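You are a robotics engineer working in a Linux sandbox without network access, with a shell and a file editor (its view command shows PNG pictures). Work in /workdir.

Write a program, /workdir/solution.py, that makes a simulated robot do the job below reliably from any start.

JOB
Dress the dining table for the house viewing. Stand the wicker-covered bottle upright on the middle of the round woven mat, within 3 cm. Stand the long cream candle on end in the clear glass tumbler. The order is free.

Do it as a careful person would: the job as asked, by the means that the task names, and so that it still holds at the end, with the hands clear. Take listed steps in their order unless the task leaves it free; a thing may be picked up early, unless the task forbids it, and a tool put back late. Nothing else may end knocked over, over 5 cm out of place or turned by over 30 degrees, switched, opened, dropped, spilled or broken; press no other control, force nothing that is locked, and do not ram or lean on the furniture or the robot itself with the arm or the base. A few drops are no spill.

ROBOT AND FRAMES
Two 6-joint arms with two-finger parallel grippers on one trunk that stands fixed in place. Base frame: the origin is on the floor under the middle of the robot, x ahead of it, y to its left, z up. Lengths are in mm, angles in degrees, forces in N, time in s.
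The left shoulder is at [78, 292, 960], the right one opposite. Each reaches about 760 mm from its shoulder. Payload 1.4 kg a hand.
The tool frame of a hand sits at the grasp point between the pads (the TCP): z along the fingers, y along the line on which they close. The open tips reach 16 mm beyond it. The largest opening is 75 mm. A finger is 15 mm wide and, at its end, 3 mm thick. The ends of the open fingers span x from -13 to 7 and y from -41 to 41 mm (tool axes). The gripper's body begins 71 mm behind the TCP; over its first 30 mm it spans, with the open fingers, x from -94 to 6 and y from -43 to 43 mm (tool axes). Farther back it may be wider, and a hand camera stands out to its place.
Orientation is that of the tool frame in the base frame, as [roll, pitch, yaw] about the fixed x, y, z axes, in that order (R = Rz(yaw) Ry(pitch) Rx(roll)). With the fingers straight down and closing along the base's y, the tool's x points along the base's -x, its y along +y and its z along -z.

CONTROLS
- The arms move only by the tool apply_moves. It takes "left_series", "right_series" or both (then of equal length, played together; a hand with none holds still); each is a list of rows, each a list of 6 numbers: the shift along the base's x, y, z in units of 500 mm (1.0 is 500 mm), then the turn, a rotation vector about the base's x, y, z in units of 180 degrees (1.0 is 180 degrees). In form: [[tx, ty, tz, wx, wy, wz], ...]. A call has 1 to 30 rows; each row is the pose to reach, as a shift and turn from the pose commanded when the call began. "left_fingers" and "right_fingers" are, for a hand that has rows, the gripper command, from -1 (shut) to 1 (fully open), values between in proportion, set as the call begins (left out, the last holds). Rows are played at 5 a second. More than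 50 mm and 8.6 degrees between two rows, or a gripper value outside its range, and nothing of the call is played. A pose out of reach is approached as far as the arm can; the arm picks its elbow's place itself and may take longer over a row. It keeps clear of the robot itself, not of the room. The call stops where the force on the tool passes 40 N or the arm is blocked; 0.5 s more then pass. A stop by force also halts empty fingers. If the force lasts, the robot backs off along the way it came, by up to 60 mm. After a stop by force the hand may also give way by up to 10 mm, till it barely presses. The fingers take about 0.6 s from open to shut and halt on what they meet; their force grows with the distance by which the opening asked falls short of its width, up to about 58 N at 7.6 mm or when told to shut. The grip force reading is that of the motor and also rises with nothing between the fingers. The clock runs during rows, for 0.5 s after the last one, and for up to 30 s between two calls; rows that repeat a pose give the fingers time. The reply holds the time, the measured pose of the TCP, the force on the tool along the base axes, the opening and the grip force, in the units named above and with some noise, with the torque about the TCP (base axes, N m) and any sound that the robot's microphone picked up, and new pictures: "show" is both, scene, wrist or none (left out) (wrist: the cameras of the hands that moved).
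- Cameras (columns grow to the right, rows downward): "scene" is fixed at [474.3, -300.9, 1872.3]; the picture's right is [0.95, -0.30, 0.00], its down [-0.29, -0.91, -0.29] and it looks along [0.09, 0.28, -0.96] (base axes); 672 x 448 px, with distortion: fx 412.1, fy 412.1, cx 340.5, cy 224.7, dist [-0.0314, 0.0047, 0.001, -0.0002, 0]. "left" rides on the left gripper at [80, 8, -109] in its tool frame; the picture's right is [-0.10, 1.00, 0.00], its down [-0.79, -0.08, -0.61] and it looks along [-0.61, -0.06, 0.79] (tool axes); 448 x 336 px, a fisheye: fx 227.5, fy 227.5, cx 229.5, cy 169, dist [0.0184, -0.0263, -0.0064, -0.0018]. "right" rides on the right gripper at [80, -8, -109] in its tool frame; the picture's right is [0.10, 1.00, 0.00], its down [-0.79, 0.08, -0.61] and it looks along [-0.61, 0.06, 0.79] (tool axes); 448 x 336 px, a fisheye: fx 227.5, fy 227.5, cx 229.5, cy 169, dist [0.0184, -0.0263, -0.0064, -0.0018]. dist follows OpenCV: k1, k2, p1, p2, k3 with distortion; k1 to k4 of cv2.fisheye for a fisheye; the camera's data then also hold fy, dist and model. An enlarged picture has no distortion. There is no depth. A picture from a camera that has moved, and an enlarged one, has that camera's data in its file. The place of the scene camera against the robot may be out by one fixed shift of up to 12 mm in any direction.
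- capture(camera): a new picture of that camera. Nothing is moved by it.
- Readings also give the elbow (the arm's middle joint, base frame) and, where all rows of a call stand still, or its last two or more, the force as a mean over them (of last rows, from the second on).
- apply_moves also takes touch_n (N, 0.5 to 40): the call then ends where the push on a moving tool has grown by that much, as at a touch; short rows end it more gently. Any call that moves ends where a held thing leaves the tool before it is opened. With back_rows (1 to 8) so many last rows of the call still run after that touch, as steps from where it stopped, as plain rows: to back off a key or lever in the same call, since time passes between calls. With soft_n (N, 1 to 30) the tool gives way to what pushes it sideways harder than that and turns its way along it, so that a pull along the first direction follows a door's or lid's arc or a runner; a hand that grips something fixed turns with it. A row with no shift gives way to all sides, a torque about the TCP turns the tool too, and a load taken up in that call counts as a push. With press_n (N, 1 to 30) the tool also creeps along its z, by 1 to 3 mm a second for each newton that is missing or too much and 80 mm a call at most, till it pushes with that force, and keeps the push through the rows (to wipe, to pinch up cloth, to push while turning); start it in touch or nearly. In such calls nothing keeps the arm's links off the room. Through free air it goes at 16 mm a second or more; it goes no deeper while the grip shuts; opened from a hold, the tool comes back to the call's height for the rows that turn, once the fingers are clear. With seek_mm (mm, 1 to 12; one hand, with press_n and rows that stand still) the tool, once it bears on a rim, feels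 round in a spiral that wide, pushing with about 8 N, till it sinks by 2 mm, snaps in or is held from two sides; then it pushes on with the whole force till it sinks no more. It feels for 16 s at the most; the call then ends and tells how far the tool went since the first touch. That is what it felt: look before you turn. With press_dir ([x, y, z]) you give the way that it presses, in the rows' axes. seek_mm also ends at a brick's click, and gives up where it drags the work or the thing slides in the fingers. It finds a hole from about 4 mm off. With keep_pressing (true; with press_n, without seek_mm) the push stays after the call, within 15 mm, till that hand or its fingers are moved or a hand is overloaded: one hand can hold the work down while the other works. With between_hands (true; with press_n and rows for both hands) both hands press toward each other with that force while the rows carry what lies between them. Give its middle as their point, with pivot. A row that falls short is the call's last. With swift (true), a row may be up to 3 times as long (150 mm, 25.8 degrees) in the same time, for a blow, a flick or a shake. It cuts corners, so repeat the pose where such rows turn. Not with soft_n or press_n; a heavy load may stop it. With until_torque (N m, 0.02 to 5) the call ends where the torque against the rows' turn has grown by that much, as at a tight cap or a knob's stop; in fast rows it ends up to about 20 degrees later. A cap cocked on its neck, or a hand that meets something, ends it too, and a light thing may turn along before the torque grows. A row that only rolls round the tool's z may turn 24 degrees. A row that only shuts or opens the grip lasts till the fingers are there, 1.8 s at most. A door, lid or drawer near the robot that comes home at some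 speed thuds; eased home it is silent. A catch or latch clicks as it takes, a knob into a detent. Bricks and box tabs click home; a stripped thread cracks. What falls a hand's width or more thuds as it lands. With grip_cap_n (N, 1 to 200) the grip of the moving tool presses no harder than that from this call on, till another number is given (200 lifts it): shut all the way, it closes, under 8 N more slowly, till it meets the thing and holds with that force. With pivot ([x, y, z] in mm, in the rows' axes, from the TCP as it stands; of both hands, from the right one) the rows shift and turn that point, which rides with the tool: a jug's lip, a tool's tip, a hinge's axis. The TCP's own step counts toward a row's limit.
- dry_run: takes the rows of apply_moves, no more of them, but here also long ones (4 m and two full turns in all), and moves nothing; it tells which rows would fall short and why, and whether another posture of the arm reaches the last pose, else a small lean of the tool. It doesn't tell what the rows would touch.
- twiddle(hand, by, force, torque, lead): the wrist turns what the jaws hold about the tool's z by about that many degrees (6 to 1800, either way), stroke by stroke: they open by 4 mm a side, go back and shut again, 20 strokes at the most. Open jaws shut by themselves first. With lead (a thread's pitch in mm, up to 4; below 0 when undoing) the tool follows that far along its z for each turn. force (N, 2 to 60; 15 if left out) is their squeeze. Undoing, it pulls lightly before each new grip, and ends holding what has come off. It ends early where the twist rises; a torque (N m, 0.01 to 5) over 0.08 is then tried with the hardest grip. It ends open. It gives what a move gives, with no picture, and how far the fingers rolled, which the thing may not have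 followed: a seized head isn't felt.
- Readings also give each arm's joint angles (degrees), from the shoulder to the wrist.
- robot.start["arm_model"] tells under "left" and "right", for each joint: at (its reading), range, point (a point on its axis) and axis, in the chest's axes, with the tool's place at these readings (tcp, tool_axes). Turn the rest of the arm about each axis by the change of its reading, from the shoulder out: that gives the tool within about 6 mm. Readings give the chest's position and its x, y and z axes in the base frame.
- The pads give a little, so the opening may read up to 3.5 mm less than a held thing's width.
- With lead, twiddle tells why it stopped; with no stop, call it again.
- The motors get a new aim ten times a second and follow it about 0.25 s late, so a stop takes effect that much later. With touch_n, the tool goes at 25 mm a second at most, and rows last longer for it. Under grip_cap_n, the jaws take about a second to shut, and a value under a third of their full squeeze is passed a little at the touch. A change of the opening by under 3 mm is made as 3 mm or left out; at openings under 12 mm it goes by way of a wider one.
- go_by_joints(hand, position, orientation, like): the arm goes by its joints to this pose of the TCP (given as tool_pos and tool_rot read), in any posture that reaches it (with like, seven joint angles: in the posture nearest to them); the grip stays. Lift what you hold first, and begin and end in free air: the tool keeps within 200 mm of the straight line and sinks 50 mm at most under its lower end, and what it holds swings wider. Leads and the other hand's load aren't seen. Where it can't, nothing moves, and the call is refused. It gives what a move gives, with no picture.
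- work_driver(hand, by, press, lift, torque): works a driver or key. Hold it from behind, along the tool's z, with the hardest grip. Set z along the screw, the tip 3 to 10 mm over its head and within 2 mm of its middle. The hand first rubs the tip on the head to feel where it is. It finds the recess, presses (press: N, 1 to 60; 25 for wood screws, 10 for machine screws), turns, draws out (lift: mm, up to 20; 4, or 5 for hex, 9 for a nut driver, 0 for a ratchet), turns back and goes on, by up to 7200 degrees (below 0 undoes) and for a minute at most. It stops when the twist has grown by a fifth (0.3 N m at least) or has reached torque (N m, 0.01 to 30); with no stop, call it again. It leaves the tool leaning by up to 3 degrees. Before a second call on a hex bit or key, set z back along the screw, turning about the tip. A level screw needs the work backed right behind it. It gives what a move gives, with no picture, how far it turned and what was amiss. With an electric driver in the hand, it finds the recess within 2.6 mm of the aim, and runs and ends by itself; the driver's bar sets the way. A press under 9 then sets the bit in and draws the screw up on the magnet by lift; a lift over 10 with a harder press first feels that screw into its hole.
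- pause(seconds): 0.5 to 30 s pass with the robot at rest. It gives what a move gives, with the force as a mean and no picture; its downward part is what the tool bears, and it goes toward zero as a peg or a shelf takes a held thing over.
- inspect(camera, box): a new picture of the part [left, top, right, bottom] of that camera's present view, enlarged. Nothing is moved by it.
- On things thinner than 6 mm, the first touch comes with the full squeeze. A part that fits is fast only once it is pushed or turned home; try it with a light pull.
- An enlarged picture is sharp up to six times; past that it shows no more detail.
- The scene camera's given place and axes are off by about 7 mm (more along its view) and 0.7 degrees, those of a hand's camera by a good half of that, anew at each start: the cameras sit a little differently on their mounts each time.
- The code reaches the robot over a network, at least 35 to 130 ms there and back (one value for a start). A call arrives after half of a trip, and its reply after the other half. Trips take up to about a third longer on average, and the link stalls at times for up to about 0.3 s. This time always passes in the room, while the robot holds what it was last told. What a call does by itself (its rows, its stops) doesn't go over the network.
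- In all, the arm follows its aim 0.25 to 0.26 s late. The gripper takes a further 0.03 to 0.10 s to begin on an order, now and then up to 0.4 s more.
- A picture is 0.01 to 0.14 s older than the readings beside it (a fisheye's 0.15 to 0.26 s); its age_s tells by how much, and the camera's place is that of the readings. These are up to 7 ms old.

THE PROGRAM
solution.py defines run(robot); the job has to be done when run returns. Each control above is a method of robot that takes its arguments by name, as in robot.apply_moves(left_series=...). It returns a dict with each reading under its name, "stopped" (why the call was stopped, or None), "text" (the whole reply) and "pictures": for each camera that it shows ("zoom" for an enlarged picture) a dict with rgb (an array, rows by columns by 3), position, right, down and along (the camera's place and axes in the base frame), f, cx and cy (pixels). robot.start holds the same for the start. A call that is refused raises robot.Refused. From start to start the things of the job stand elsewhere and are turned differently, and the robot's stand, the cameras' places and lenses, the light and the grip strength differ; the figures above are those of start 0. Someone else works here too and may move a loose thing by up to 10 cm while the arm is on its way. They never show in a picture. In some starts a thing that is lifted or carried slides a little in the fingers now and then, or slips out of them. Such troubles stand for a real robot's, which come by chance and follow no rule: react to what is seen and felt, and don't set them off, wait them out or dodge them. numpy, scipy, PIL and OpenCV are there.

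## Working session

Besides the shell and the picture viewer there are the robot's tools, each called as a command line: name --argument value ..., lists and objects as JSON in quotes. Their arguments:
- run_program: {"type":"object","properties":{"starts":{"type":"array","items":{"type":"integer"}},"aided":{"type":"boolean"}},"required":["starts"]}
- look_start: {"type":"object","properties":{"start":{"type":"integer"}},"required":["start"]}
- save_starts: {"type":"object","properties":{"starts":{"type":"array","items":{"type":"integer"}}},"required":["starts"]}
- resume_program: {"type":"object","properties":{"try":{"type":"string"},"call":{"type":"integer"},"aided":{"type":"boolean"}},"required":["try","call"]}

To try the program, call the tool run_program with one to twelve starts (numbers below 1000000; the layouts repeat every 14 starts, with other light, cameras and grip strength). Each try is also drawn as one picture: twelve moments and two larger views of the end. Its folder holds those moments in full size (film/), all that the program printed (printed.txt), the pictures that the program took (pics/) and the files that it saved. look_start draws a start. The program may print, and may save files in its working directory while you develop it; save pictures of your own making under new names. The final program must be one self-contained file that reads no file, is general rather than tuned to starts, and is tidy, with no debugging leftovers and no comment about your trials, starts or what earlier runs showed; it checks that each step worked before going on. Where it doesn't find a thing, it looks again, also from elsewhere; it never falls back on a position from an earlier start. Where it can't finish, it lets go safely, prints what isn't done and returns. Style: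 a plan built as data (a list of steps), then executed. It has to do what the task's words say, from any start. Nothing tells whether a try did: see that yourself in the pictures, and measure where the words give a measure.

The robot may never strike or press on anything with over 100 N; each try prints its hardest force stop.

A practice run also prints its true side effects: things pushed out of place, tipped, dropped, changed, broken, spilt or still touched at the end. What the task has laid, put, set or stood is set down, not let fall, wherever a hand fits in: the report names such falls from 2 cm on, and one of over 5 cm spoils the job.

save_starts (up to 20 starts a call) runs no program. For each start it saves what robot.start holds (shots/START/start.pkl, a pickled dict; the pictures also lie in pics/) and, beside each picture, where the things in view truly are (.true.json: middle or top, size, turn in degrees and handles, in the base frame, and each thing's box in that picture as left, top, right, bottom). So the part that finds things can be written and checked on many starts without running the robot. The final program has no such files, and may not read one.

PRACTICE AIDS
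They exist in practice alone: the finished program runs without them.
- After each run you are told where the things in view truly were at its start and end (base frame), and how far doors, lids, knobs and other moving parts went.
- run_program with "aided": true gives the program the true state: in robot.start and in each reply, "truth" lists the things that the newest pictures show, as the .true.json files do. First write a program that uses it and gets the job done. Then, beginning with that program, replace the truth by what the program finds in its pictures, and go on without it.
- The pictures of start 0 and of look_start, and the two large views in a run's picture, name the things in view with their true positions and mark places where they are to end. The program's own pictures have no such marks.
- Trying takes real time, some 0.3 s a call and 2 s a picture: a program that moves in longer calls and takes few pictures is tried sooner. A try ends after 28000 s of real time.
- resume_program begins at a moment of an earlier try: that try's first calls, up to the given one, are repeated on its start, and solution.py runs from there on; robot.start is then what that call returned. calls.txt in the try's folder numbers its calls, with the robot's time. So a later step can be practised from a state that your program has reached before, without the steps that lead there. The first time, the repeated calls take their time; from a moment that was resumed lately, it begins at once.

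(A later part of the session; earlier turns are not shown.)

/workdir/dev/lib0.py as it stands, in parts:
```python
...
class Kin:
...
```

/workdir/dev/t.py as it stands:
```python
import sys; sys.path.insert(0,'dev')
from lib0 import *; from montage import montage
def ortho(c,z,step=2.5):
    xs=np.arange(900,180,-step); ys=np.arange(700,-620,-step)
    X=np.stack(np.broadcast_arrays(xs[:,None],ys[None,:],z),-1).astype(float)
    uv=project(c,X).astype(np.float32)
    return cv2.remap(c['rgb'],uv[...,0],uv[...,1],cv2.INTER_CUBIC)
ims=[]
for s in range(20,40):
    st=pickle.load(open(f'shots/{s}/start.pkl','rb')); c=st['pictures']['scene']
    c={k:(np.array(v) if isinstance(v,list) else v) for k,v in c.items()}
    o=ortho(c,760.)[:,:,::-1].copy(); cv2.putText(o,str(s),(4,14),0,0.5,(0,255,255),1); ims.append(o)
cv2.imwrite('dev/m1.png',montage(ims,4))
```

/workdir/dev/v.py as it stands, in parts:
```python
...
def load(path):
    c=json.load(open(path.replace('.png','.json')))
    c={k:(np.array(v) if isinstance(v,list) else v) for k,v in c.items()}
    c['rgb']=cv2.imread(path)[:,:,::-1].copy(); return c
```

```bash
cd /workdir; sed -i 's/range(20,40)/range(40,100)/; s/step=2.5/step=4.5/; s/montage(ims,4)/montage(ims,7)/' dev/t.py; python3 dev/t.py
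```

```text
(no output)
```

View /workdir/dev/m1.png

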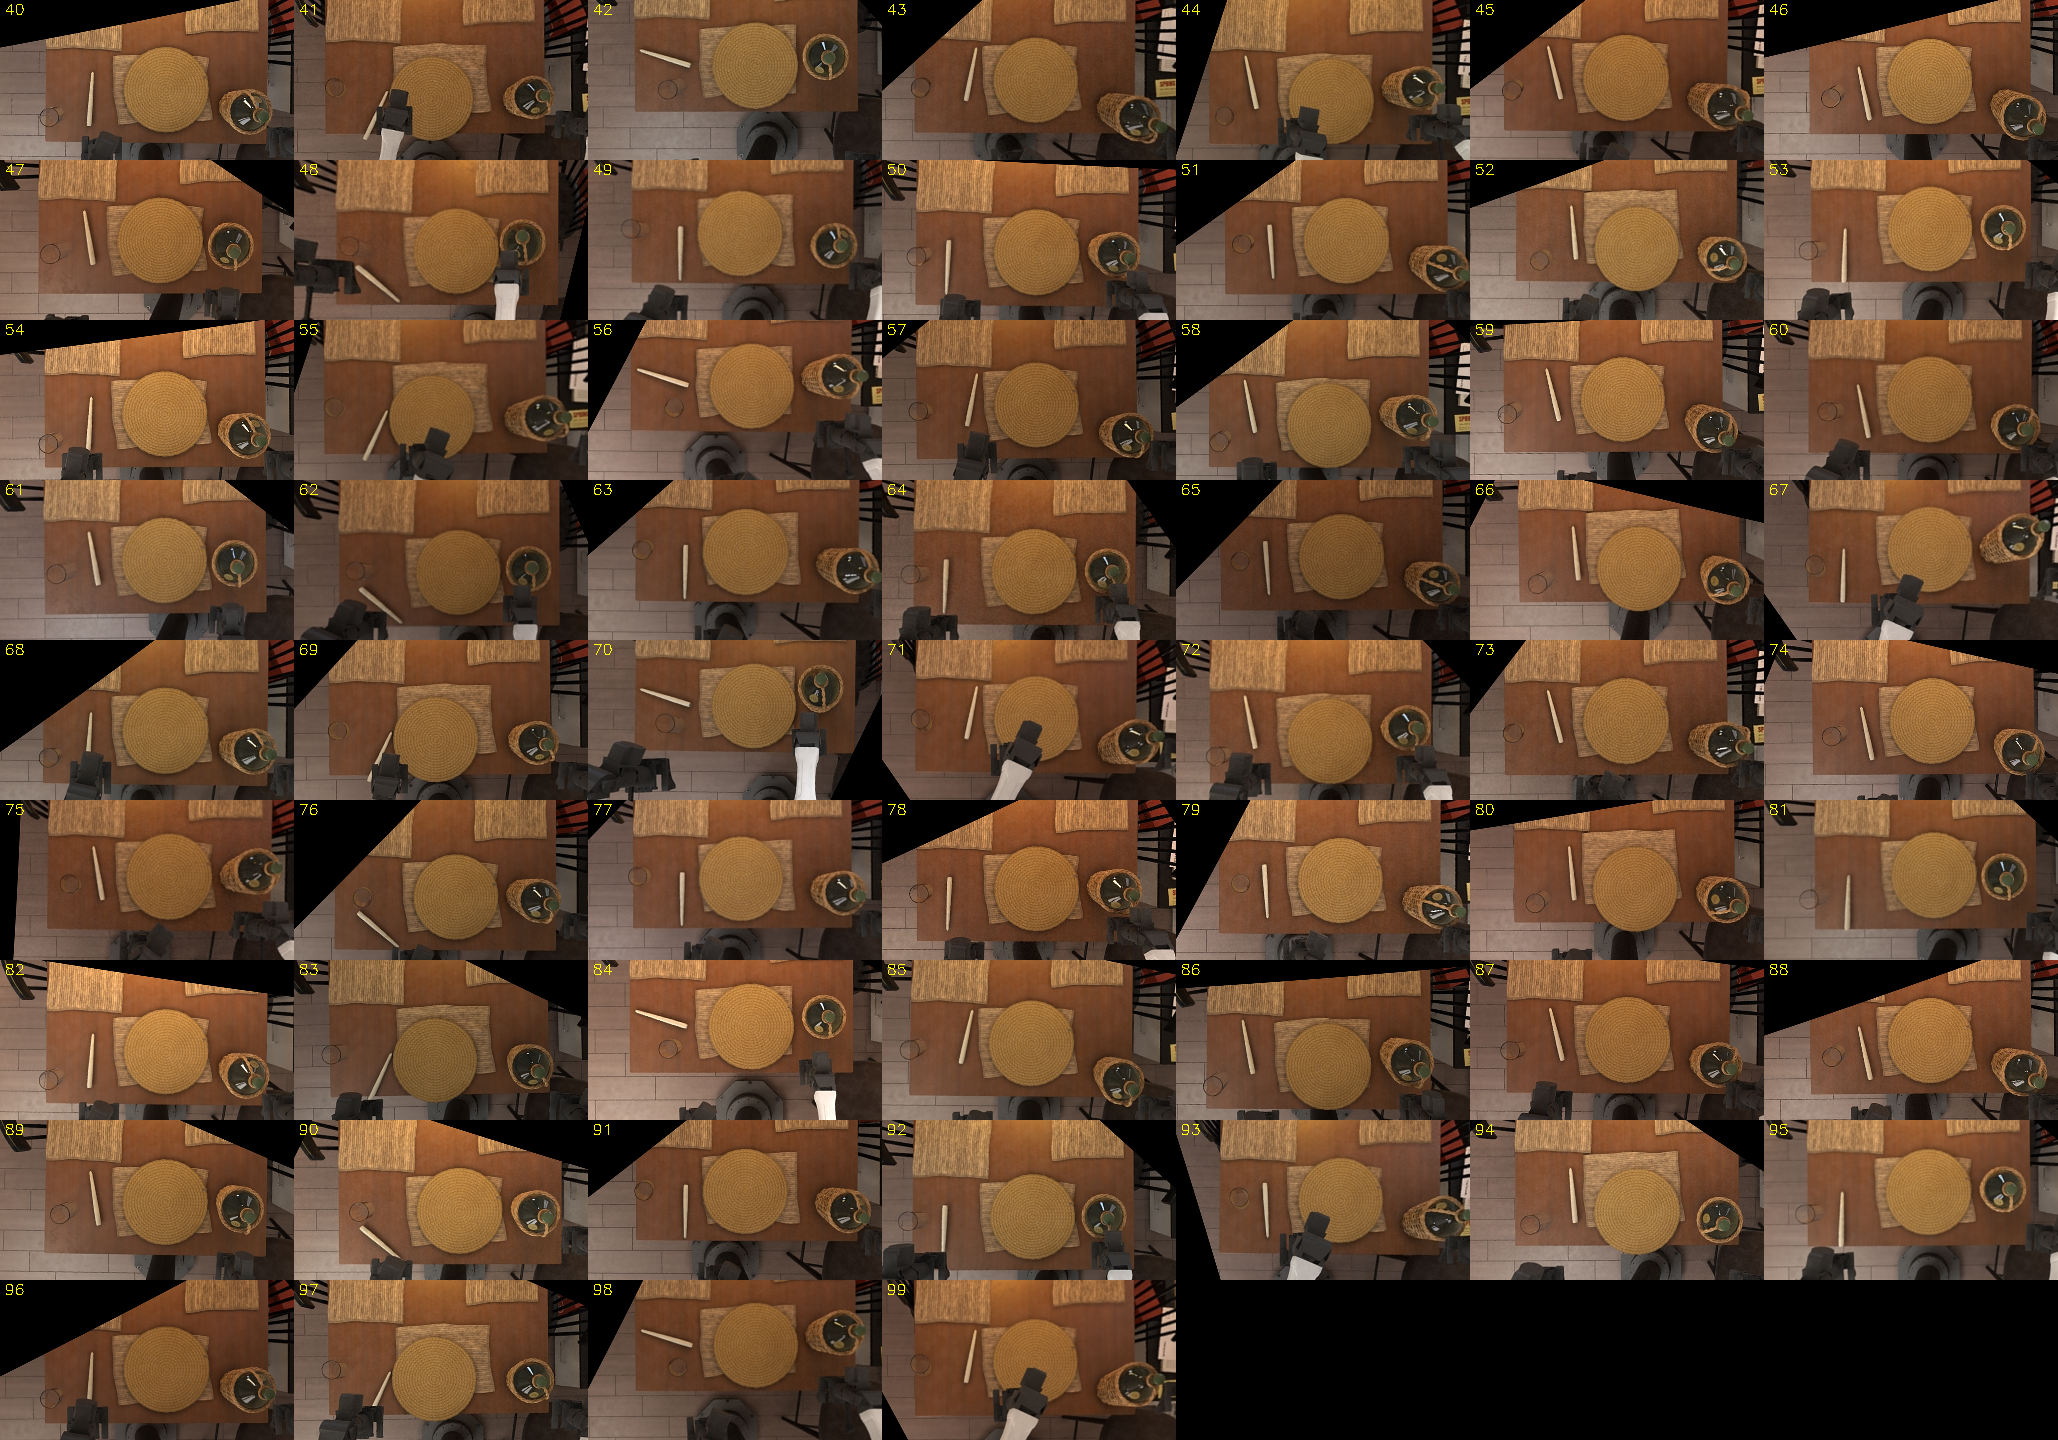

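```bash
cd /workdir; cat > dev/src/00_head.py <<'E'
"""Stand the candle in the tumbler and the wicker bottle on the middle of the round mat.

Lengths are in mm and angles in degrees, in the robot's base frame.
"""
from collections import namedtuple
from itertools import product

import cv2
import numpy as np
from scipy.spatial.transform import Rotation

# The things of the job.
TABLE_Z = 750.0
MAT_RADIUS, MAT_Z = 190.0, 762.0
TUMBLER_RADIUS, TUMBLER_RIM_Z, TUMBLER_FLOOR_Z = 38.5, 842.0, 762.0
CANDLE_LENGTH = 234.0
CANDLE_PROFILE = ((0, 8.0), (15, 10.3), (120, 8.8), (215, 6.3), (234, 4.0))  # from the foot, radius
BASKET_RADIUS, BASKET_HEIGHT = 85.0, 165.0
STOPPER_RADIUS, BOTTLE_HEIGHT = 20.0, 278.0

UP = np.array([0.0, 0.0, 1.0])


# ---------------------------------------------------------------- geometry

def vec(x, y, z):
    return np.stack(np.broadcast_arrays(x, y, z), -1).astype(float)


def norm(v):
    return np.linalg.norm(v, axis=-1)


def unit(v):
    return v / (norm(v)[..., None] + 1e-12)


def dot(a, b):
    return np.sum(a * b, -1)


def flat(v):
    return v * [1.0, 1.0, 0.0]


def sin(angle):
    return np.sin(np.radians(angle))


def cos(angle):
    return np.cos(np.radians(angle))


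def atan(y, x):
    return np.degrees(np.arctan2(y, x))


def wrap(angle):
    return (angle + 180.0) % 360.0 - 180.0


def heading(azimuth):
    return vec(cos(azimuth), sin(azimuth), 0.0)


def azimuth_of(v):
    return atan(v[..., 1], v[..., 0])


def mix(a, b, angle):
    """The direction that lies `angle` from a toward b, which is square to a."""
    return a * cos(angle)[..., None] + b * sin(angle)[..., None]


def turn(axis, angle):
    return Rotation.from_rotvec(unit(axis) * np.radians(angle)).as_matrix()


def frame(x, z):
    x, z = np.broadcast_arrays(x, z)
    return np.stack([x, np.cross(z, x), z], -1)


def aim(azimuth, dip):
    """Tool axes that point along `azimuth`, `dip` below level, with the hand camera underneath."""
    return frame(mix(heading(azimuth), -UP, dip + 90.0), mix(heading(azimuth), -UP, dip))


def maximise(score, start, spread, rounds=14, tries=240):
    """Cross-entropy search; `score` rates a batch of parameter rows."""
    rng = np.random.default_rng(0)
    mean, cov = np.array(start, float), np.diag(np.square(spread)).astype(float)
    best, best_score = mean, -np.inf
    for _ in range(rounds):
        rows = rng.multivariate_normal(mean, cov, tries)
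        rows[0], rows[1] = mean, best
        scores = score(rows)
        elite = rows[np.argsort(-scores)[:tries // 8]]
        best, best_score = elite[0], scores.max()
        cov = 0.3 * cov + 0.7 * (elite - mean).T @ (elite - mean) / len(elite)
        mean = elite.mean(0)
    return best, float(best_score)

E
cat > dev/src/20_vision.py <<'E'

# ---------------------------------------------------------------- seeing

# Colour measures: weights on the logarithms of red, green and blue.
LIGHT = np.array([0.3, 0.4, 0.3])
YELLOW = np.array([-0.5, 1.0, -0.5])
GREEN = np.array([-1.0, 1.0, 0.0])
PALE = np.array([-1.0, 0.0, 1.0])
WAX = np.array([-0.5, 0.5, 0.75])

Candle = namedtuple("Candle", "foot axis")
Bottle = namedtuple("Bottle", "base handle")


class View:
    """A picture with its camera."""

    def __init__(self, picture):
        self.position = np.array(picture["position"], float)
        self.axes = np.array([picture["right"], picture["down"], picture["along"]], float)
        self.focal = np.array([picture["f"], picture.get("fy", picture["f"])], float)
        self.centre = np.array([picture["cx"], picture["cy"]], float)
        self.dist, self.fisheye = picture.get("dist"), picture.get("model") == "fisheye"
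        self.rgb = np.asarray(picture["rgb"])
        self.logs = np.log(cv2.GaussianBlur(self.rgb.astype(np.float32), (0, 0), 0.6) + 10.0)

    def project(self, points):
        x, y, z = np.moveaxis((points - self.position) @ self.axes.T, -1, 0)
        if self.fisheye:
            r = np.hypot(x, y) + 1e-9
            t = np.minimum(np.arctan2(r, z), 1.3)
            gain = t * np.polyval([*self.dist[::-1], 1.0], t * t) / r
            u, v = x * gain, y * gain
        else:
            u, v = x / np.maximum(z, 1.0), y / np.maximum(z, 1.0)
            if self.dist is not None:
                k1, k2, p1, p2, k3 = self.dist
                r2 = np.minimum(u * u + v * v, 3.0)
                gain = np.polyval([k3, k2, k1, 1.0], r2)
                u, v = (u * gain + 2 * p1 * u * v + p2 * (r2 + 2 * u * u),
                        v * gain + 2 * p2 * u * v + p1 * (r2 + 2 * v * v))
        return self.centre + self.focal * np.stack([u, v], -1)

    def colour(self, points):
        """The log colour at which the points are seen; NaN outside the picture."""
        pixels = self.project(points).astype(np.float32)
        seen = cv2.remap(self.logs, pixels.reshape(-1, pixels.shape[-2], 2), None, cv2.INTER_LINEAR,
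                         borderMode=cv2.BORDER_CONSTANT, borderValue=(np.nan,) * 3)
        return seen.reshape(*pixels.shape[:-1], 3)

    def step(self, points, outward, measure, widths, cap):
        """By how much a measure falls across an outline, from -1 to 1 at each of its points."""
        falls = [(self.colour(points - w * outward) - self.colour(points + w * outward)) @ measure for w in widths]
        return np.nan_to_num(np.tanh(np.array(falls) / cap)).mean(0)

    def box(self, points):
        """The part of the picture that holds the points."""
        pixels = self.project(points)
        size = np.array(self.rgb.shape[1::-1], float)
        half = np.minimum(np.ptp(pixels, axis=0).max(), size) / 2
        middle = np.clip((pixels.min(0) + pixels.max(0)) / 2, half, size - half)
        return [*map(float, middle - half), *map(float, middle + half)]


class Plan:
    """A level grid over the robot's end of the table, on which pictures are searched."""

    def __init__(self, cell):
        self.cell = cell
        self.x, self.y = np.arange(160.0, 900.0, cell)[:, None], np.arange(-660.0, 720.0, cell)[None, :]

    def of(self, view, z):
        return view.colour(vec(self.x, self.y, z))

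    def ring(self, layer, inner, outer):
        """The mean of a layer between two radii round every cell."""
        offsets = np.arange(-int(outer / self.cell) - 1, int(outer / self.cell) + 2) * self.cell
        r = np.hypot(offsets[:, None], offsets[None, :])
        kernel = np.clip(np.minimum(r - inner, outer - r) / self.cell + 0.5, 0, 1)
        layer = np.nan_to_num(layer, nan=np.nanmedian(layer)).astype(np.float32)
        return cv2.filter2D(layer, -1, kernel / kernel.sum(), borderType=cv2.BORDER_REPLICATE)

    def away_from(self, point):
        return np.hypot(self.x - point[0], self.y - point[1])

    def peaks(self, score, count, z):
        score = np.nan_to_num(score, nan=-np.inf)
        for _ in range(count):
            i, j = np.unravel_index(np.argmax(score), score.shape)
            point = vec(self.x[i, 0], self.y[0, j], z)
            yield point, (i, j)
            score = np.where(self.away_from(point) < 60, -np.inf, score)


def shifted(layer, di, dj):
    return cv2.warpAffine(layer, np.array([[1, 0, -dj], [0, 1, -di]], float), layer.shape[1::-1],
                          borderMode=cv2.BORDER_REPLICATE)


def guess_mats(view):
    plan = Plan(4.0)
    yellow = plan.of(view, MAT_Z) @ YELLOW
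    inside = plan.ring(yellow, MAT_RADIUS - 25, MAT_RADIUS - 5)
    return [p for p, _ in plan.peaks(inside - plan.ring(yellow, MAT_RADIUS + 5, MAT_RADIUS + 25), 2, MAT_Z)]


def fit_mat(view, guess):
    """The mat's middle, from its yellow rim."""
    outward = heading(np.arange(0.0, 360.0, 2.5))

    def score(rows):
        rim = vec(rows[:, :1], rows[:, 1:2], MAT_Z - 2) + rows[:, 2:, None] * outward
        return view.step(rim, outward, YELLOW, (3, 8), 0.1).mean(-1)

    (x, y, radius), quality = maximise(score, [*guess[:2], MAT_RADIUS], [7, 7, 3], 10, 120)
    return vec(x, y, MAT_Z), quality * (abs(radius - MAT_RADIUS) < 12)


def guess_tumblers(view):
    """Places with a thin dark ring at the height of the tumbler's rim."""
    plan = Plan(2.0)
    light = np.nan_to_num(plan.of(view, TUMBLER_RIM_Z) @ LIGHT, nan=3.0).astype(np.float32)
    arcs = []
    for angle in np.arange(0.0, 180.0, 7.5):
        di, dj = heading(angle)[:2] / plan.cell
        smooth = (light + shifted(light, -3 * dj, 3 * di) + shifted(light, 3 * dj, -3 * di)) / 3
        line = np.minimum(shifted(smooth, 6 * di, 6 * dj), shifted(smooth, -6 * di, -6 * dj)) - smooth
        line = np.clip(line, -0.08, 0.08)
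        arcs += [shifted(line, r * di, r * dj) for r in (TUMBLER_RADIUS, -TUMBLER_RADIUS)]
    return [p for p, _ in plan.peaks(np.mean(arcs, 0), 4, TUMBLER_RIM_Z)]


def fit_tumbler(view, guess):
    """The middle of the tumbler's rim."""
    outward = heading(np.arange(0.0, 360.0, 5.0))

    def score(rows):
        rim = vec(rows[:, :1], rows[:, 1:2], TUMBLER_RIM_Z) + rows[:, 2:, None] * outward
        line, inside, outside = (view.colour(rim + w * outward) @ LIGHT for w in (0, -4, 4))
        return np.nan_to_num(np.tanh((np.minimum(inside, outside) - line) / 0.1)).mean(-1)

    (x, y, radius), quality = maximise(score, [*guess[:2], TUMBLER_RADIUS], [4, 4, 0.7], 10, 160)
    return vec(x, y, TUMBLER_RIM_Z), quality * (abs(radius - TUMBLER_RADIUS) < 3)


def guess_bottles(view):
    """Places with a green stopper over dark glass in a ring of wicker."""
    plan = Plan(3.0)
    stopper = plan.of(view, TABLE_Z + BOTTLE_HEIGHT)
    shoulder, basket = plan.of(view, TABLE_Z + BASKET_HEIGHT + 25), plan.of(view, TABLE_Z + BASKET_HEIGHT)
    green = np.minimum(stopper @ GREEN, stopper @ YELLOW - 0.1)
    score = (2 * plan.ring(green, -9, 17) + plan.ring(shoulder @ GREEN, 30, 60)
             - plan.ring(basket @ GREEN, BASKET_RADIUS - 10, BASKET_RADIUS))
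    return [p for p, _ in plan.peaks(score, 3, TABLE_Z)]


def candle_outline(view, foot, axis):
    """Points round the candle as the camera sees it, with the outward direction at each."""
    foot, axis = foot[:, None], axis[:, None]
    along = np.linspace(5.0, CANDLE_LENGTH - 5.0, 28)
    middle = foot + along[:, None] * axis
    side = unit(np.cross(axis, middle - view.position))
    radius = np.interp(along, *np.transpose(CANDLE_PROFILE))[:, None]
    points, outward = [middle + radius * side, middle - radius * side], [side, -side]
    for (at, r), sign, end in ((CANDLE_PROFILE[0], -1, 0), (CANDLE_PROFILE[-1], 1, -1)):
        across = side[:, end, None]
        beyond = np.cross(across, axis)
        beyond = beyond * np.sign(dot(beyond, foot - view.position) * dot(axis, foot - view.position))[..., None]
        rim = mix(-sign * beyond, across, np.linspace(-60.0, 60.0, 7))
        onward = unit(np.cross(across, foot - view.position))
        onward = onward * np.sign(dot(onward, axis))[..., None] * sign
        points.append(foot + at * axis + r * rim)
        outward.append(mix(onward, across, np.linspace(-40.0, 40.0, 7)))
    return np.concatenate(points, 1), np.concatenate(outward, 1)


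def guess_candles(view):
    """Long pale streaks at the height of the table top."""
    plan = Plan(3.0)
    seen = np.nan_to_num(plan.of(view, TABLE_Z + 12), nan=3.0)
    layers = [(seen @ measure).astype(np.float32) for measure in (LIGHT, PALE)]
    angles, scores = np.arange(0.0, 180.0, 4.0), []
    for angle in angles:
        di, dj = heading(angle + 90)[:2] * 18 / plan.cell
        streak = np.minimum(*[gain * (layer - np.maximum(shifted(layer, di, dj), shifted(layer, -di, -dj)))
                              for gain, layer in zip((1, 2), layers)])
        kernel = np.zeros((81, 81), np.float32)
        ends = [np.round(40 + s * heading(angle)[1::-1] * CANDLE_LENGTH / 2 / plan.cell) for s in (1, -1)]
        cv2.line(kernel, *[tuple(map(int, end)) for end in ends], 1.0, 2)
        scores.append(cv2.filter2D(np.clip(streak, -0.1, 0.4), -1, kernel / kernel.sum()))
    guesses = []
    for middle, cell in plan.peaks(np.max(scores, 0), 2, TABLE_Z + 10):
        axis = heading(angles[np.argmax(scores, 0)[cell]])
        guesses.append(Candle(middle - axis * CANDLE_LENGTH / 2, axis))
    return guesses


def fit_lying_candle(view, guess):
    """The lying candle; its taper tells the foot from the wick."""
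    middle = guess.foot + guess.axis * CANDLE_LENGTH / 2
    across = np.cross(UP, guess.axis)

    def pose(rows):
        axis = heading(rows[:, 2])
        return middle + rows[:, :1] * guess.axis + rows[:, 1:2] * across - axis * CANDLE_LENGTH / 2, axis

    def score(rows):
        return view.step(*candle_outline(view, *pose(rows)), WAX, (1.5, 4), 0.5).mean(-1)

    fits = [maximise(score, [0, 0, azimuth_of(guess.axis) + flip], [10, 4, 2], 12, 120) for flip in (0, 180)]
    row, quality = max(fits, key=lambda fit: fit[1])
    foot, axis = pose(row[None])
    return Candle(foot[0], axis[0]), quality
E
cat > dev/tv.py <<'E'
import sys,pickle,json,time
sys.path.insert(0,'/workdir/dev')
exec(open('dev/src/00_head.py').read()); exec(open('dev/src/20_vision.py').read())
np.set_printoptions(suppress=True,linewidth=200,precision=1)
def get(s):
    st=pickle.load(open(f'shots/{s}/start.pkl','rb')); T=json.load(open(f'shots/{s}/pics/000_scene.true.json'))['things']
    f=lambda n:next(t for t in T if n in t['name'])
    return View(st['pictures']['scene']),f
if __name__=='__main__':
  for s in range(int(sys.argv[1]),int(sys.argv[2])):
    v,f=get(s); t0=time.time()
    m=[fit_mat(v,g) for g in guess_mats(v)]; tu=[fit_tumbler(v,g) for g in guess_tumblers(v)]; b=guess_bottles(v); c=[fit_lying_candle(v,g) for g in guess_candles(v)]
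    e=lambda p,n:(p-f(n)['centre'])[:2].round()
    print(s,'mat',e(m[0][0],'seagrass'),'%.2f %.2f'%(m[0][1],m[1][1]),'| tum',e(tu[0][0],'tumbler'),' '.join('%.2f'%x[1] for x in tu),'| bot',e(b[0],'stopper'),'| can',e(c[0][0].foot+120*c[0][0].axis,'candle'),round(wrap(azimuth_of(c[0][0].axis)-f('candle')['yaw'])),'%.2f %.2f'%(c[0][1],c[1][1]),'%.1fs'%(time.time()-t0))
E
python3 dev/tv.py 0 40
```

```text
0 mat [-14.  22.] 0.62 0.14 | tum [-17.  30.] 0.89 -0.02 0.01 0.00 | bot [-10.  13.] | can [-14.  37.] 0 0.85 0.85 1.7s
1 mat [13. -6.] 0.66 0.66 | tum [ 8. -1.] 0.86 -0.04 0.06 -0.05 | bot [11. -6.] | can [20. -3.] 0 0.78 0.78 1.5s
2 mat [-22.   3.] 0.63 0.00 | tum [-22.  10.] 0.74 0.05 0.01 -0.03 | bot [-13.   2.] | can [-23.   9.] -1 0.75 0.75 1.5s
3 mat [-11. -18.] 0.57 0.21 | tum [-17. -16.] 0.75 -0.01 0.01 0.02 | bot [ -5. -18.] | can [-13. -15.] 0 0.81 0.81 1.4s
4 mat [  1. -14.] 0.64 0.00 | tum [ 8. -0.] 0.77 -0.00 0.03 -0.03 | bot [-15. -20.] | can [16. -1.] -1 0.83 0.83 1.4s
5 mat [13.  2.] 0.61 0.21 | tum [10. 11.] 0.64 0.12 0.09 -0.00 | bot [12.  1.] | can [ 9. 10.] 0 0.75 0.75 1.6s
6 mat [ 2. 11.] 0.59 0.18 | tum [ 2. 10.] 0.67 0.08 0.11 -0.05 | bot [ 2. 19.] | can [1. 9.] 1 0.85 0.85 1.5s
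7 mat [21. 12.] 0.66 0.65 | tum [26. 10.] 0.91 -0.01 0.12 -0.03 | bot [ 9. 13.] | can [24. 12.] 0 0.84 0.84 1.2s
8 mat [-11.  -2.] 0.60 0.60 | tum [-13.   6.] 0.71 0.05 0.13 0.00 | bot [-7. -4.] | can [-12.   5.] 1 0.73 0.73 1.1s
9 mat [-18.  -6.] 0.59 0.16 | tum [-14.   2.] 0.42 0.06 -0.03 -0.01 | bot [-19.  -6.] | can [-13.   1.] -1 0.74 0.74 1.3s
10 mat [-12.  -7.] 0.64 0.19 | tum [ -8. -10.] 0.90 0.05 0.03 0.10 | bot [-10.   1.] | can [-8. -8.] -1 0.83 0.83 1.3s
11 mat [  2. -14.] 0.59 0.59 | tum [ 1. -6.] 0.62 0.16 -0.08 0.04 | bot [  1. -14.] | can [ 8. -7.] -1 0.68 0.68 1.1s
12 mat [ -1. -16.] 0.66 0.09 | tum [  2. -10.] 0.80 -0.04 -0.05 0.04 | bot [ -2. -16.] | can [ 69. -15.] -1 0.59 0.65 1.1s
13 mat [-13.   8.] 0.64 0.00 | tum [-12.  17.] 0.86 0.00 0.02 -0.00 | bot [-11.   1.] | can [-6. 11.] -1 0.62 0.56 1.1s
14 mat [11. -7.] 0.55 0.21 | tum [15. -6.] 0.84 0.09 0.09 0.09 | bot [-1.  1.] | can [18. -5.] 0 0.87 0.87 1.1s
15 mat [19. 16.] 0.69 0.00 | tum [16. 19.] 0.96 0.13 0.08 0.11 | bot [20. 18.] | can [16. 19.] 0 0.82 0.82 1.1s
16 mat [11. 20.] 0.65 0.19 | tum [15. 16.] 0.80 0.02 0.12 0.07 | bot [ 8. 26.] | can [15. 18.] -1 0.87 0.87 1.3s
17 mat [ 2. -2.] 0.66 0.00 | tum [9. 1.] 0.94 0.01 -0.03 -0.05 | bot [-2.  3.] | can [5. 1.] -1 0.82 0.82 1.4s
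18 mat [-5. -8.] 0.67 0.21 | tum [ -4. -14.] 0.96 0.12 -0.03 0.05 | bot [0. 1.] | can [ -3. -10.] 0 0.89 0.89 1.3s
19 mat [9. 3.] 0.54 0.15 | tum [6. 9.] 0.46 0.18 0.11 0.08 | bot [6. 1.] | can [16. 10.] 0 0.70 0.70 1.5s
20 mat [  0. -18.] 0.65 0.15 | tum [ 2. -9.] 0.73 0.08 -0.03 0.04 | bot [  2. -17.] | can [  1. -11.] 0 0.78 0.78 1.4s
21 mat [-8. -2.] 0.64 0.20 | tum [-4. -4.] 0.68 0.05 0.10 -0.04 | bot [-6. -2.] | can [-5. -2.] 0 0.81 0.81 1.4s
22 mat [-16.   4.] 0.65 0.16 | tum [-14.  10.] 0.77 0.11 0.05 0.02 | bot [-13.   5.] | can [-14.  11.] 0 0.79 0.79 1.6s
23 mat [-15. -23.] 0.60 0.20 | tum [-17. -16.] 0.72 0.06 0.05 -0.03 | bot [-10. -24.] | can [-15. -17.] 0 0.76 0.76 1.6s
24 mat [-4. -5.] 0.63 0.14 | tum [1. 2.] 0.92 0.11 -0.01 -0.00 | bot [-7. -8.] | can [-2. -1.] -1 0.78 0.78 1.6s
25 mat [-7.  3.] 0.66 0.18 | tum [-7. 14.] 0.95 0.27 -0.01 0.00 | bot [-5.  1.] | can [ 1. 13.] -1 0.82 0.82 1.5s
26 mat [-11. -13.] 0.68 0.00 | tum [-6. -2.] 0.97 -0.01 0.06 -0.00 | bot [-17. -16.] | can [ 1. -6.] -2 0.79 0.79 1.5s
27 mat [-12. -13.] 0.49 0.22 | tum [ -9. -12.] 0.50 0.01 -0.00 0.01 | bot [ -8. -11.] | can [ -4. -15.] 0 0.73 0.73 1.3s
28 mat [ 1. -9.] 0.68 0.16 | tum [  4. -11.] 0.91 0.08 0.06 0.03 | bot [5. 1.] | can [  2. -10.] 0 0.86 0.86 1.5s
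29 mat [-21. -20.] 0.66 0.18 | tum [-21. -19.] 0.88 0.03 0.02 -0.03 | bot [-16. -21.] | can [-22. -18.] 0 0.83 0.83 1.4s
30 mat [ 8. -3.] 0.59 0.11 | tum [10.  5.] 0.61 0.07 -0.06 -0.01 | bot [ 8. -4.] | can [12.  4.] 0 0.80 0.80 1.4s
31 mat [ 17. -13.] 0.59 0.00 | tum [ 12. -11.] 0.71 0.05 0.02 -0.05 | bot [16. -9.] | can [16. -9.] 0 0.82 0.82 1.1s
32 mat [12. -3.] 0.65 0.16 | tum [ 9. -6.] 0.77 0.16 0.11 -0.04 | bot [15.  4.] | can [10. -4.] 1 0.86 0.86 1.4s
33 mat [-6. -5.] 0.60 0.60 | tum [-7. -4.] 0.74 0.09 0.00 -0.06 | bot [-6. -2.] | can [-5. -2.] 0 0.78 0.78 1.6s
34 mat [-1.  3.] 0.62 0.00 | tum [-2.  6.] 0.68 0.02 -0.02 -0.04 | bot [-1.  1.] | can [ 83. 103.] 178 0.38 0.39 1.2s
35 mat [ 2. -3.] 0.71 0.00 | tum [ 3. -3.] 0.90 0.08 0.00 0.07 | bot [ 0. -5.] | can [-0. -3.] 1 0.76 0.76 1.2s
36 mat [ 2. -4.] 0.51 0.51 | tum [ 1. -1.] 0.73 0.05 0.10 0.06 | bot [-1.  5.] | can [ 3. -1.] 0 0.78 0.78 1.3s
37 mat [-20. -10.] 0.53 0.12 | tum [-22.   2.] 0.62 0.07 -0.02 -0.03 | bot [-16. -15.] | can [-18.  -1.] 0 0.76 0.76 1.7s
38 mat [-2. -7.] 0.61 0.19 | tum [-2. -1.] 0.84 0.02 -0.02 0.05 | bot [-1. -8.] | can [-0. -2.] 0 0.78 0.77 1.7s
39 mat [ 23. -13.] 0.66 0.18 | tum [ 24. -11.] 0.94 0.05 0.05 0.11 | bot [16. -8.] | can [ 30. -10.] 0 0.82 0.82 1.7s
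```

```bash
cd /workdir; (python3 dev/tv.py 40 70 > /tmp/a.txt & python3 dev/tv.py 70 100 > /tmp/b.txt; wait); cat /tmp/a.txt /tmp/b.txt | python3 -c "
import sys,re
for l in sys.stdin:
    p=l.split('|'); N=[[float(x) for x in re.findall(r'-?\d+\.?\d*',q)] for q in p]
    m=N[0][1:];t=N[1];b=N[2];c=N[3]
    if m[2]<0.5 or t[2]<0.55 or max(t[3:])>0.25 or max(abs(b[0]-m[0]),abs(b[1]-m[1]))>15 or c[3]<0.68 or abs(c[2])>3 or abs(c[0]-t[0])>14: print(l.strip())
"; python3 - <<'E'
import pickle,numpy as np
st=pickle.load(open('/workdir/shots/0/start.pkl','rb'))
np.set_printoptions(suppress=True,linewidth=200,precision=2)
for k,v in st['arm_model']['left'].items(): print(k,np.array(v).tolist())
import sys; sys.path.insert(0,'/workdir/dev')
from lib0 import *
for s in ('left','right'):
  k=Kin(st['arm_model'][s],np.array(st['chest position'])); print(k.__dict__)
print(st['pictures']['left'].keys())
E
```

```text
41 mat [-3. 14.] 0.47 0.17 | tum [-5. 13.] 0.59 0.00 -0.00 -0.04 | bot [ 1. 19.] | can [-0. 13.] 0 0.68 0.68 1.7s
44 mat [ 2. -5.] 0.49 0.16 | tum [2. 3.] 0.72 0.00 0.02 0.01 | bot [ 2. -4.] | can [2. 1.] 0 0.79 0.79 1.6s
48 mat [ 0. 12.] 0.56 0.56 | tum [ 2. 19.] 0.44 0.10 -0.02 0.00 | bot [-1.  7.] | can [ 4. 23.] 1 0.69 0.68 1.7s
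49 mat [-4.  9.] 0.57 0.54 | tum [-2. 10.] 0.50 0.08 0.07 0.02 | bot [-6.  7.] | can [-1. 11.] 0 0.68 0.68 1.9s
55 mat [-1. 12.] 0.45 0.18 | tum [-2. 17.] 0.44 0.13 0.03 0.09 | bot [ 4. 13.] | can [ 6. 11.] 0 0.69 0.69 2.0s
61 mat [-0.  3.] 0.64 0.58 | tum [-5.  8.] 0.76 0.28 0.08 0.07 | bot [3. 1.] | can [-5.  8.] 0 0.70 0.70 1.9s
62 mat [-5.  4.] 0.58 0.58 | tum [-7.  6.] 0.39 0.21 0.00 0.14 | bot [-4.  4.] | can [-7.  6.] 1 0.66 0.66 1.7s
68 mat [ 2. -1.] 0.64 0.11 | tum [ 7. 10.] 0.85 -0.07 -0.04 0.02 | bot [-2. -4.] | can [16.  7.] -1 0.62 0.61 1.8s
69 mat [-7. -6.] 0.56 0.00 | tum [-9. -4.] 0.78 0.06 -0.01 0.02 | bot [-2. -5.] | can [-3. -7.] 0 0.66 0.45 1.6s
71 mat [ 5. -0.] 0.49 0.17 | tum [8. 3.] 0.85 0.05 0.02 -0.03 | bot [-1.  6.] | can [11.  2.] 0 0.81 0.81 1.8s
72 mat [2. 1.] 0.57 0.16 | tum [3. 4.] 0.42 0.28 0.17 0.05 | bot [5. 2.] | can [5. 5.] -1 0.72 0.72 1.6s
81 mat [-26. -22.] 0.62 0.16 | tum [-31. -19.] 0.50 0.16 0.01 0.11 | bot [-20. -20.] | can [-24. -18.] -1 0.62 0.62 1.8s
92 mat [-24.  15.] 0.62 0.62 | tum [-24.  20.] 0.81 0.12 -0.05 0.04 | bot [-16.  14.] | can [-1. 20.] 0 0.64 0.66 1.7s
95 mat [-12.   3.] 0.60 0.60 | tum [-18.  11.] 0.57 0.12 0.07 -0.02 | bot [-11.   1.] | can [-9. 10.] 0 0.66 0.66 1.8s
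97 mat [-4.  1.] 0.63 0.18 | tum [-9.  0.] 0.91 0.03 0.11 -0.04 | bot [1. 4.] | can [ 0. -3.] 0 0.61 0.52 1.8s
99 mat [-6.  4.] 0.47 0.11 | tum [-10.   6.] 0.77 0.06 -0.01 0.04 | bot [-4.  9.] | can [-7.  6.] 1 0.79 0.79 1.7s
at [24.84, 5.98, 0.0, 86.16, 87.52, 89.57, 24.74]
range [[-148.0, 173.0], [-88.0, 118.0], [0.0, 0.0], [2.0, 175.0], [-88.0, 88.0], [2.0, 178.0], [-118.0, 118.0]]
point [[60.0, 300.0, -40.9], [78.1, 291.6, 0.0], [78.1, 291.6, 0.0], [103.1, 280.0, 262.6], [327.3, 176.2, 313.4], [363.6, 159.5, 239.6], [327.8, 175.7, 204.1]]
axis [[0.0, 0.0, -1.0], [0.4201, 0.9075, 0.0], [0.0, 0.0, 0.0], [0.4201, 0.9075, 0.0], [0.4201, 0.9075, 0.0], [0.9075, -0.4201, 0.0059], [-0.0022, 0.0093, 1.0]]
slides [False, False, False, False, False, False, False]
tcp [284.1, 174.6, 73.0]
tool_axes [[-1.0, 0.0017, -0.0022], [0.0018, 1.0, -0.0093], [0.0022, -0.0093, -1.0]]
{'base': array([ 60., 300., 960.]), 'off': np.float64(19.954197553397115), 'l1': np.float64(264.04226934337606), 'l2': np.float64(252.2314809852252), 'l3': np.float64(74.03872291600018), 'tool': array([ 44. ,  -0. , 166.3]), 'bend': np.float64(13.758746101080632), 'sign': np.float64(-1.0), 'rng': array([[-148.,  173.],
       [ -88.,  118.],
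       [   2.,  175.],
       [ -88.,   88.],
       [   2.,  178.],
       [-118.,  118.]])}
{'base': array([  60., -300.,  960.]), 'off': np.float64(19.95294464483875), 'l1': np.float64(264.0112497603086), 'l2': np.float64(252.2497373635897), 'l3': np.float64(73.93397724199991), 'tool': array([ 43.9,  -0. , 166.4]), 'bend': np.float64(13.757524707440353), 'sign': np.float64(1.0), 'rng': array([[-148.,  173.],
       [ -88.,  118.],
       [   2.,  175.],
       [ -88.,   88.],
       [   2.,  178.],
       [-118.,  118.]])}
dict_keys(['position', 'right', 'down', 'along', 'f', 'cx', 'cy', 'fy', 'dist', 'model', 'age_s', 'rgb'])
```

```bash
cd /workdir; cat > dev/src/10_kin.py <<'E'

# ---------------------------------------------------------------- the arm's shape

JOINTS = [0, 1, 3, 4, 5, 6]
STIFFNESS = np.array([80.0, 80.0, 80.0, 18.0, 10.0, 10.0])  # N m per radian


class Chain:
    """An arm's kinematics; all methods take batches."""

    def __init__(self, model, chest):
        points, axes, at = np.array(model["point"]) + chest, np.array(model["axis"]), model["at"]
        self.base = vec(points[0, 0], points[0, 1], points[1, 2])
        self.offset = norm(flat(points[1] - points[0]))
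        self.upper, self.fore = norm(points[3] - points[1]), norm(points[4] - points[3])
        self.neck = abs(dot(points[5] - points[4], np.cross(axes[4], axes[5])))
        wrist = points[5] + axes[5] * dot(points[6] - points[5], axes[5])
        self.tool = np.array(model["tool_axes"]) @ (np.array(model["tcp"]) + chest - wrist)
        fore = points[4] - points[3]
        self.bend = at[1] + at[3] - atan(dot(fore, np.cross(axes[1], UP)), fore[2])
        self.sign = axes[0, 2]
        self.low, self.high = np.array(model["range"])[JOINTS].T

    def joints(self, position, axes):
        """Joint angles for a tool pose; NaN out of reach."""
        wrist = position - axes @ self.tool - self.base
        azimuth = azimuth_of(wrist)
        out, x, z = heading(azimuth), axes[..., 0], axes[..., 2]
        pitch = atan(dot(z, out), z[..., 2]) % 360.0
        swing = np.degrees(np.arcsin(np.clip(dot(z, heading(azimuth + 90.0)), -1, 1)))
        r = norm(flat(wrist)) - self.offset - self.neck * sin(pitch)
        h = wrist[..., 2] - self.neck * cos(pitch)
        c = (r * r + h * h - self.upper ** 2 - self.fore ** 2) / (2 * self.upper * self.fore)
        elbow = np.degrees(np.arccos(np.where(np.abs(c) < 0.98, c, np.nan)))
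        shoulder = atan(r, h) - atan(self.fore * sin(elbow), self.upper + self.fore * cos(elbow))
        unrolled = mix(UP, out, pitch + 90.0)
        roll = atan(dot(np.cross(unrolled, x), z), dot(unrolled, x))
        return np.stack([self.sign * azimuth, shoulder, elbow + self.bend, pitch - shoulder - elbow - self.bend,
                         90.0 - self.sign * swing, self.sign * roll], -1)

    def links(self, q):
        """Shoulder, elbow, the two wrist joints and the TCP, with the tool's axes."""
        q1, q2, q3, q4, q5, q6 = np.moveaxis(q, -1, 0)
        out, left = heading(self.sign * q1), heading(self.sign * q1 + 90.0)
        shoulder = self.base + self.offset * out
        elbow = shoulder + self.upper * mix(UP, out, q2)
        knuckle = elbow + self.fore * mix(UP, out, q2 + q3 - self.bend)
        along = mix(UP, out, q2 + q3 + q4)
        wrist = knuckle + self.neck * along
        z = mix(along, left, self.sign * (90.0 - q5))
        unrolled = mix(UP, out, q2 + q3 + q4 + 90.0)
        axes = frame(mix(unrolled, np.cross(z, unrolled), self.sign * q6), z)
        return shoulder, elbow, knuckle, wrist, wrist + axes @ self.tool, axes

    def pose(self, q):
        return self.links(q)[-2:]

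    def margin(self, q):
        """Degrees left to the nearest joint limit."""
        return np.nan_to_num(np.minimum(q - self.low, self.high - q).min(-1), nan=-180.0)

    def sag(self, q, weight):
        """By how much the soft joints must be led to bear a weight at the TCP."""
        rise = self.pose(q[..., None, :] + 0.1 * np.eye(6))[0][..., 2] - self.pose(q)[0][..., None, 2]
        return np.degrees(weight * rise / np.radians(0.1) / 1000.0 / STIFFNESS)

    def balls(self, q, hand):
        """Centres and radii of balls that cover the arm; `hand` has rows x, y, z, radius in the tool frame."""
        shoulder, elbow, knuckle, wrist, tcp, axes = self.links(q)
        arm = [a + (b - a) * t for a, b in ((shoulder, elbow), (elbow, knuckle)) for t in (0.25, 0.5, 0.75, 1.0)]
        centres = np.concatenate([np.stack(arm + [wrist], -2),
                                  tcp[..., None, :] + hand[:, :3] @ np.swapaxes(axes, -1, -2)], -2)
        return centres, np.concatenate([np.full(len(arm) + 1, 42.0), hand[:, 3]])


def hand_balls(opening, fingertips=True):
    """Balls that cover the gripper and its camera, in the tool frame."""
    balls = [(92, 0, -120, 24), (50, 0, -130, 14), (-44, 0, -125, 36)]
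    balls += [(x, y, -84, 15) for x, y in product((-80, -44, -8), (-32, 0, 32))]
    fingers = [(-10, 6, -24, 10), (-28, 5, -26, 7), (-6, 18, -54, 14), (-32, 18, -54, 14), (-56, 16, -58, 13)]
    fingers += [(0, 2, 10, 7), (-6, 3, -5, 9)] * fingertips
    balls += [(x, side * (opening / 2 + y), z, r) for (x, y, z, r), side in product(fingers, (1, -1))]
    return np.array(balls, float)


def clearance(centres, radii, posts):
    """The least gap between the balls and the table top or upright posts (x, y, radius, top)."""
    gap = centres[..., 2] - TABLE_Z
    for x, y, radius, top in posts:
        aside, above = np.hypot(centres[..., 0] - x, centres[..., 1] - y) - radius, centres[..., 2] - top
        gap = np.minimum(gap, np.hypot(np.maximum(aside, 0), np.maximum(above, 0))
                         + np.minimum(np.maximum(aside, above), 0))
    return np.nan_to_num((gap - radii).min(-1), nan=-999.0)

E
cat > dev/tf.py <<'E'
exec(open('dev/tv.py').read().split("if __name__")[0]); exec(open('dev/src/10_kin.py').read())
st=pickle.load(open('shots/0/start.pkl','rb')); k=Chain(st['arm_model']['left'],np.array(st['chest position']))
q=np.array([[10,20,100,30,70,40.],[-30,50,60,-30,120,-80]]); print(k.joints(*k.pose(q)))
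def gp(foot,u,n,s,f,tau):
    return foot+s[...,None]*u-8*n, frame(f[...,None]*mix(n,-u,tau+90),mix(n,-u,tau))
for L in range(14):
    v,t=get(L); c=t('candle'); u=heading(c['yaw']); foot=np.array(c['centre'])-120*u; T=np.array(t('tumbler')['centre'])
    posts=[(T[0],T[1],41,842)]
    G=np.array(list(product((110,130,150,170,190),(1,-1),range(-40,41,10)))); s,f,tau=G.T[:,:,None].astype(float)
    rho=np.array([0,12,-12,24,-24.])[None]; n=mix(-UP,np.cross(u,UP),rho)
    p,R=gp(foot,u,n,s,f,tau); q=k.joints(p,R); q2=k.joints(p+[0,0,50],R)
    m=np.minimum(k.margin(q),k.margin(q2)); cl=clearance(*k.balls(q,hand_balls(50,False)),posts)
    ok=np.where(cl>10,m,-99)
    az=np.arange(-90,130,10.)[None]; n=heading(az); F=vec(T[0],T[1],762)
    p,R=gp(F,UP,n,s,f,tau); q=k.joints(p,R); m2=np.minimum(np.minimum(k.margin(q),k.margin(k.joints(p+[0,0,115],R))),k.margin(k.joints(p-50*n,R))); cl2=clearance(*k.balls(q,hand_balls(60)),posts)
    ok2=np.where(cl2>15,m2,-99)
    tot=np.minimum(ok.max(1),ok2.max(1))
    print('layout',L,'r_foot',round(norm(flat(foot-k.base))),'rT',round(norm(flat(T-k.base))))
    for i in np.argsort(-tot)[:4]:
        if tot[i]>0: print('   ',G[i],'rho',ok[i].round(),'az',az[0][ok2[i]>8])
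E
python3 dev/tf.py
```

```text
[[ 10.  20. 100.  30.  70.  40.]
 [-30.  50.  60. -30. 120. -80.]]
layout 0 r_foot 551 rT 455
    [130   1   0] rho [-99. -99. -99.  35. -99.] az []
layout 1 r_foot 390 rT 502
layout 2 r_foot 354 rT 371
layout 3 r_foot 389 rT 478
layout 4 r_foot 320 rT 434
    [110   1  10] rho [ 10.  16.   0. -99. -99.] az [-50. -40. -30. -20. -10.  30.  40.  50.  60.  70.]
    [190   1   0] rho [ -99. -180.  -99.   14.  -99.] az [-30. -20. -10.   0.  10.  20.  30.  40.  50.]
    [170   1   0] rho [  8.  18. -99. -99. -99.] az [-30.  50.]
    [150   1   0] rho [ 18.  25.   7. -99. -99.] az []
layout 5 r_foot 379 rT 448
layout 6 r_foot 373 rT 442
    [190   1  30] rho [ 25.  29.  15. -99. -99.] az [-50. -40. -30. -20. -10.   0.  10.  20.  30.  40.  50.  60.  70.]
    [190   1  40] rho [ 27. -99. -99. -99. -99.] az [-50. -40. -30. -20. -10.   0.  10.  20.  30.  40.  50.  60.  70.]
    [170   1  40] rho [ 25. -99. -99. -99. -99.] az [-50. -40. -30. -20. -10.   0.  10.  20.  30.  40.  50.  60.  70.]
    [190   1  20] rho [23. 23. 14. 24.  3.] az [-50. -40. -30. -20. -10.   0.  10.  20.  30.  40.  50.  60.  70.]
layout 7 r_foot 545 rT 551
    [110  -1  30] rho [62. 63. 62. 61. 63.] az [-50.  80.]
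    [130  -1  30] rho [56. 58. 56. 60. 57.] az [-50.  80.]
    [130  -1  20] rho [62. 61. 62. 59. 62.] az [-50.]
    [150  -1  20] rho [63. 63. 63. 61. 63.] az [-50.]
layout 8 r_foot 491 rT 469
    [110  -1  30] rho [ 50.  46. -99.  43. -99.] az [-40.  90. 100.]
    [130  -1  30] rho [ 45.  41.  51.  38. -99.] az [-40.  90.]
    [110  -1  40] rho [ 40.  36. -99.  33. -99.] az [-40.  90. 100.]
    [150  -1  30] rho [40. 36. 46. 33. 53.] az [-40.  90.]
layout 9 r_foot 553 rT 486
    [110  -1  30] rho [ 65.  67. -99.  60. -99.] az [-60. -50.  80.]
    [130  -1  30] rho [ 59.  61.  58.  59. -99.] az [-60. -50.  80.]
    [110  -1  40] rho [ 53.  55. -99.  57. -99.] az [-60. -50.  70.  80.]
    [130  -1  20] rho [ 61.  59. -99.  56. -99.] az [-50.  80.]
layout 10 r_foot 403 rT 406
layout 11 r_foot 297 rT 472
    [110   1  10] rho [ 14. -99.  15. -99.  14.] az [-40. -30. -20. -10.   0.  10.  30.  40.  50.  60.  70.  80.]
    [170   1   0] rho [ 15.  10.  17. -99.  17.] az [-30. -20. -10.  50.  60.  70.]
    [150   1   0] rho [ 22. -99.  24. -99.  24.] az [-30. -20.  60.  70.]
    [130   1   0] rho [ 27. -99.  28. -99.  28.] az [-30.  70.]
layout 12 r_foot 268 rT 348
    [130   1  10] rho [16. 14. 15. 10. 13.] az [-30. -20. -10.  60.  70.  80.]
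    [110   1  10] rho [20. 19. 20. 15. 17.] az [-30. -20. -10.  60.  70.  80.]
    [150   1  10] rho [10.  8.  9.  3.  6.] az [-30. -20. -10.  60.  70.  80.]
    [190   1   0] rho [18. 16. 18. 12. 16.] az [-10.]
layout 13 r_foot 228 rT 485
    [150   1  10] rho [27. 19. 33.  9. 37.] az [-40. -30. -20. -10.   0.  10.  20.  30.  40.  50.  60.  70.  80.  90.]
    [170   1  10] rho [23. 15. 29.  5. 34.] az [-40. -30. -20. -10.   0.  10.  20.  30.  40.  50.  60.  70.  80.  90.]
    [130   1  10] rho [30. 22. 36. 13. 40.] az [-40. -30. -20. -10.   0.  10.  20.  30.  40.  50.  60.  70.  80.  90.]
    [110   1  10] rho [32. 25. 39. 16. 43.] az [-40. -30. -20. -10.   0.  10.  20.  30.  40.  50.  60.  70.  80.  90.]
```

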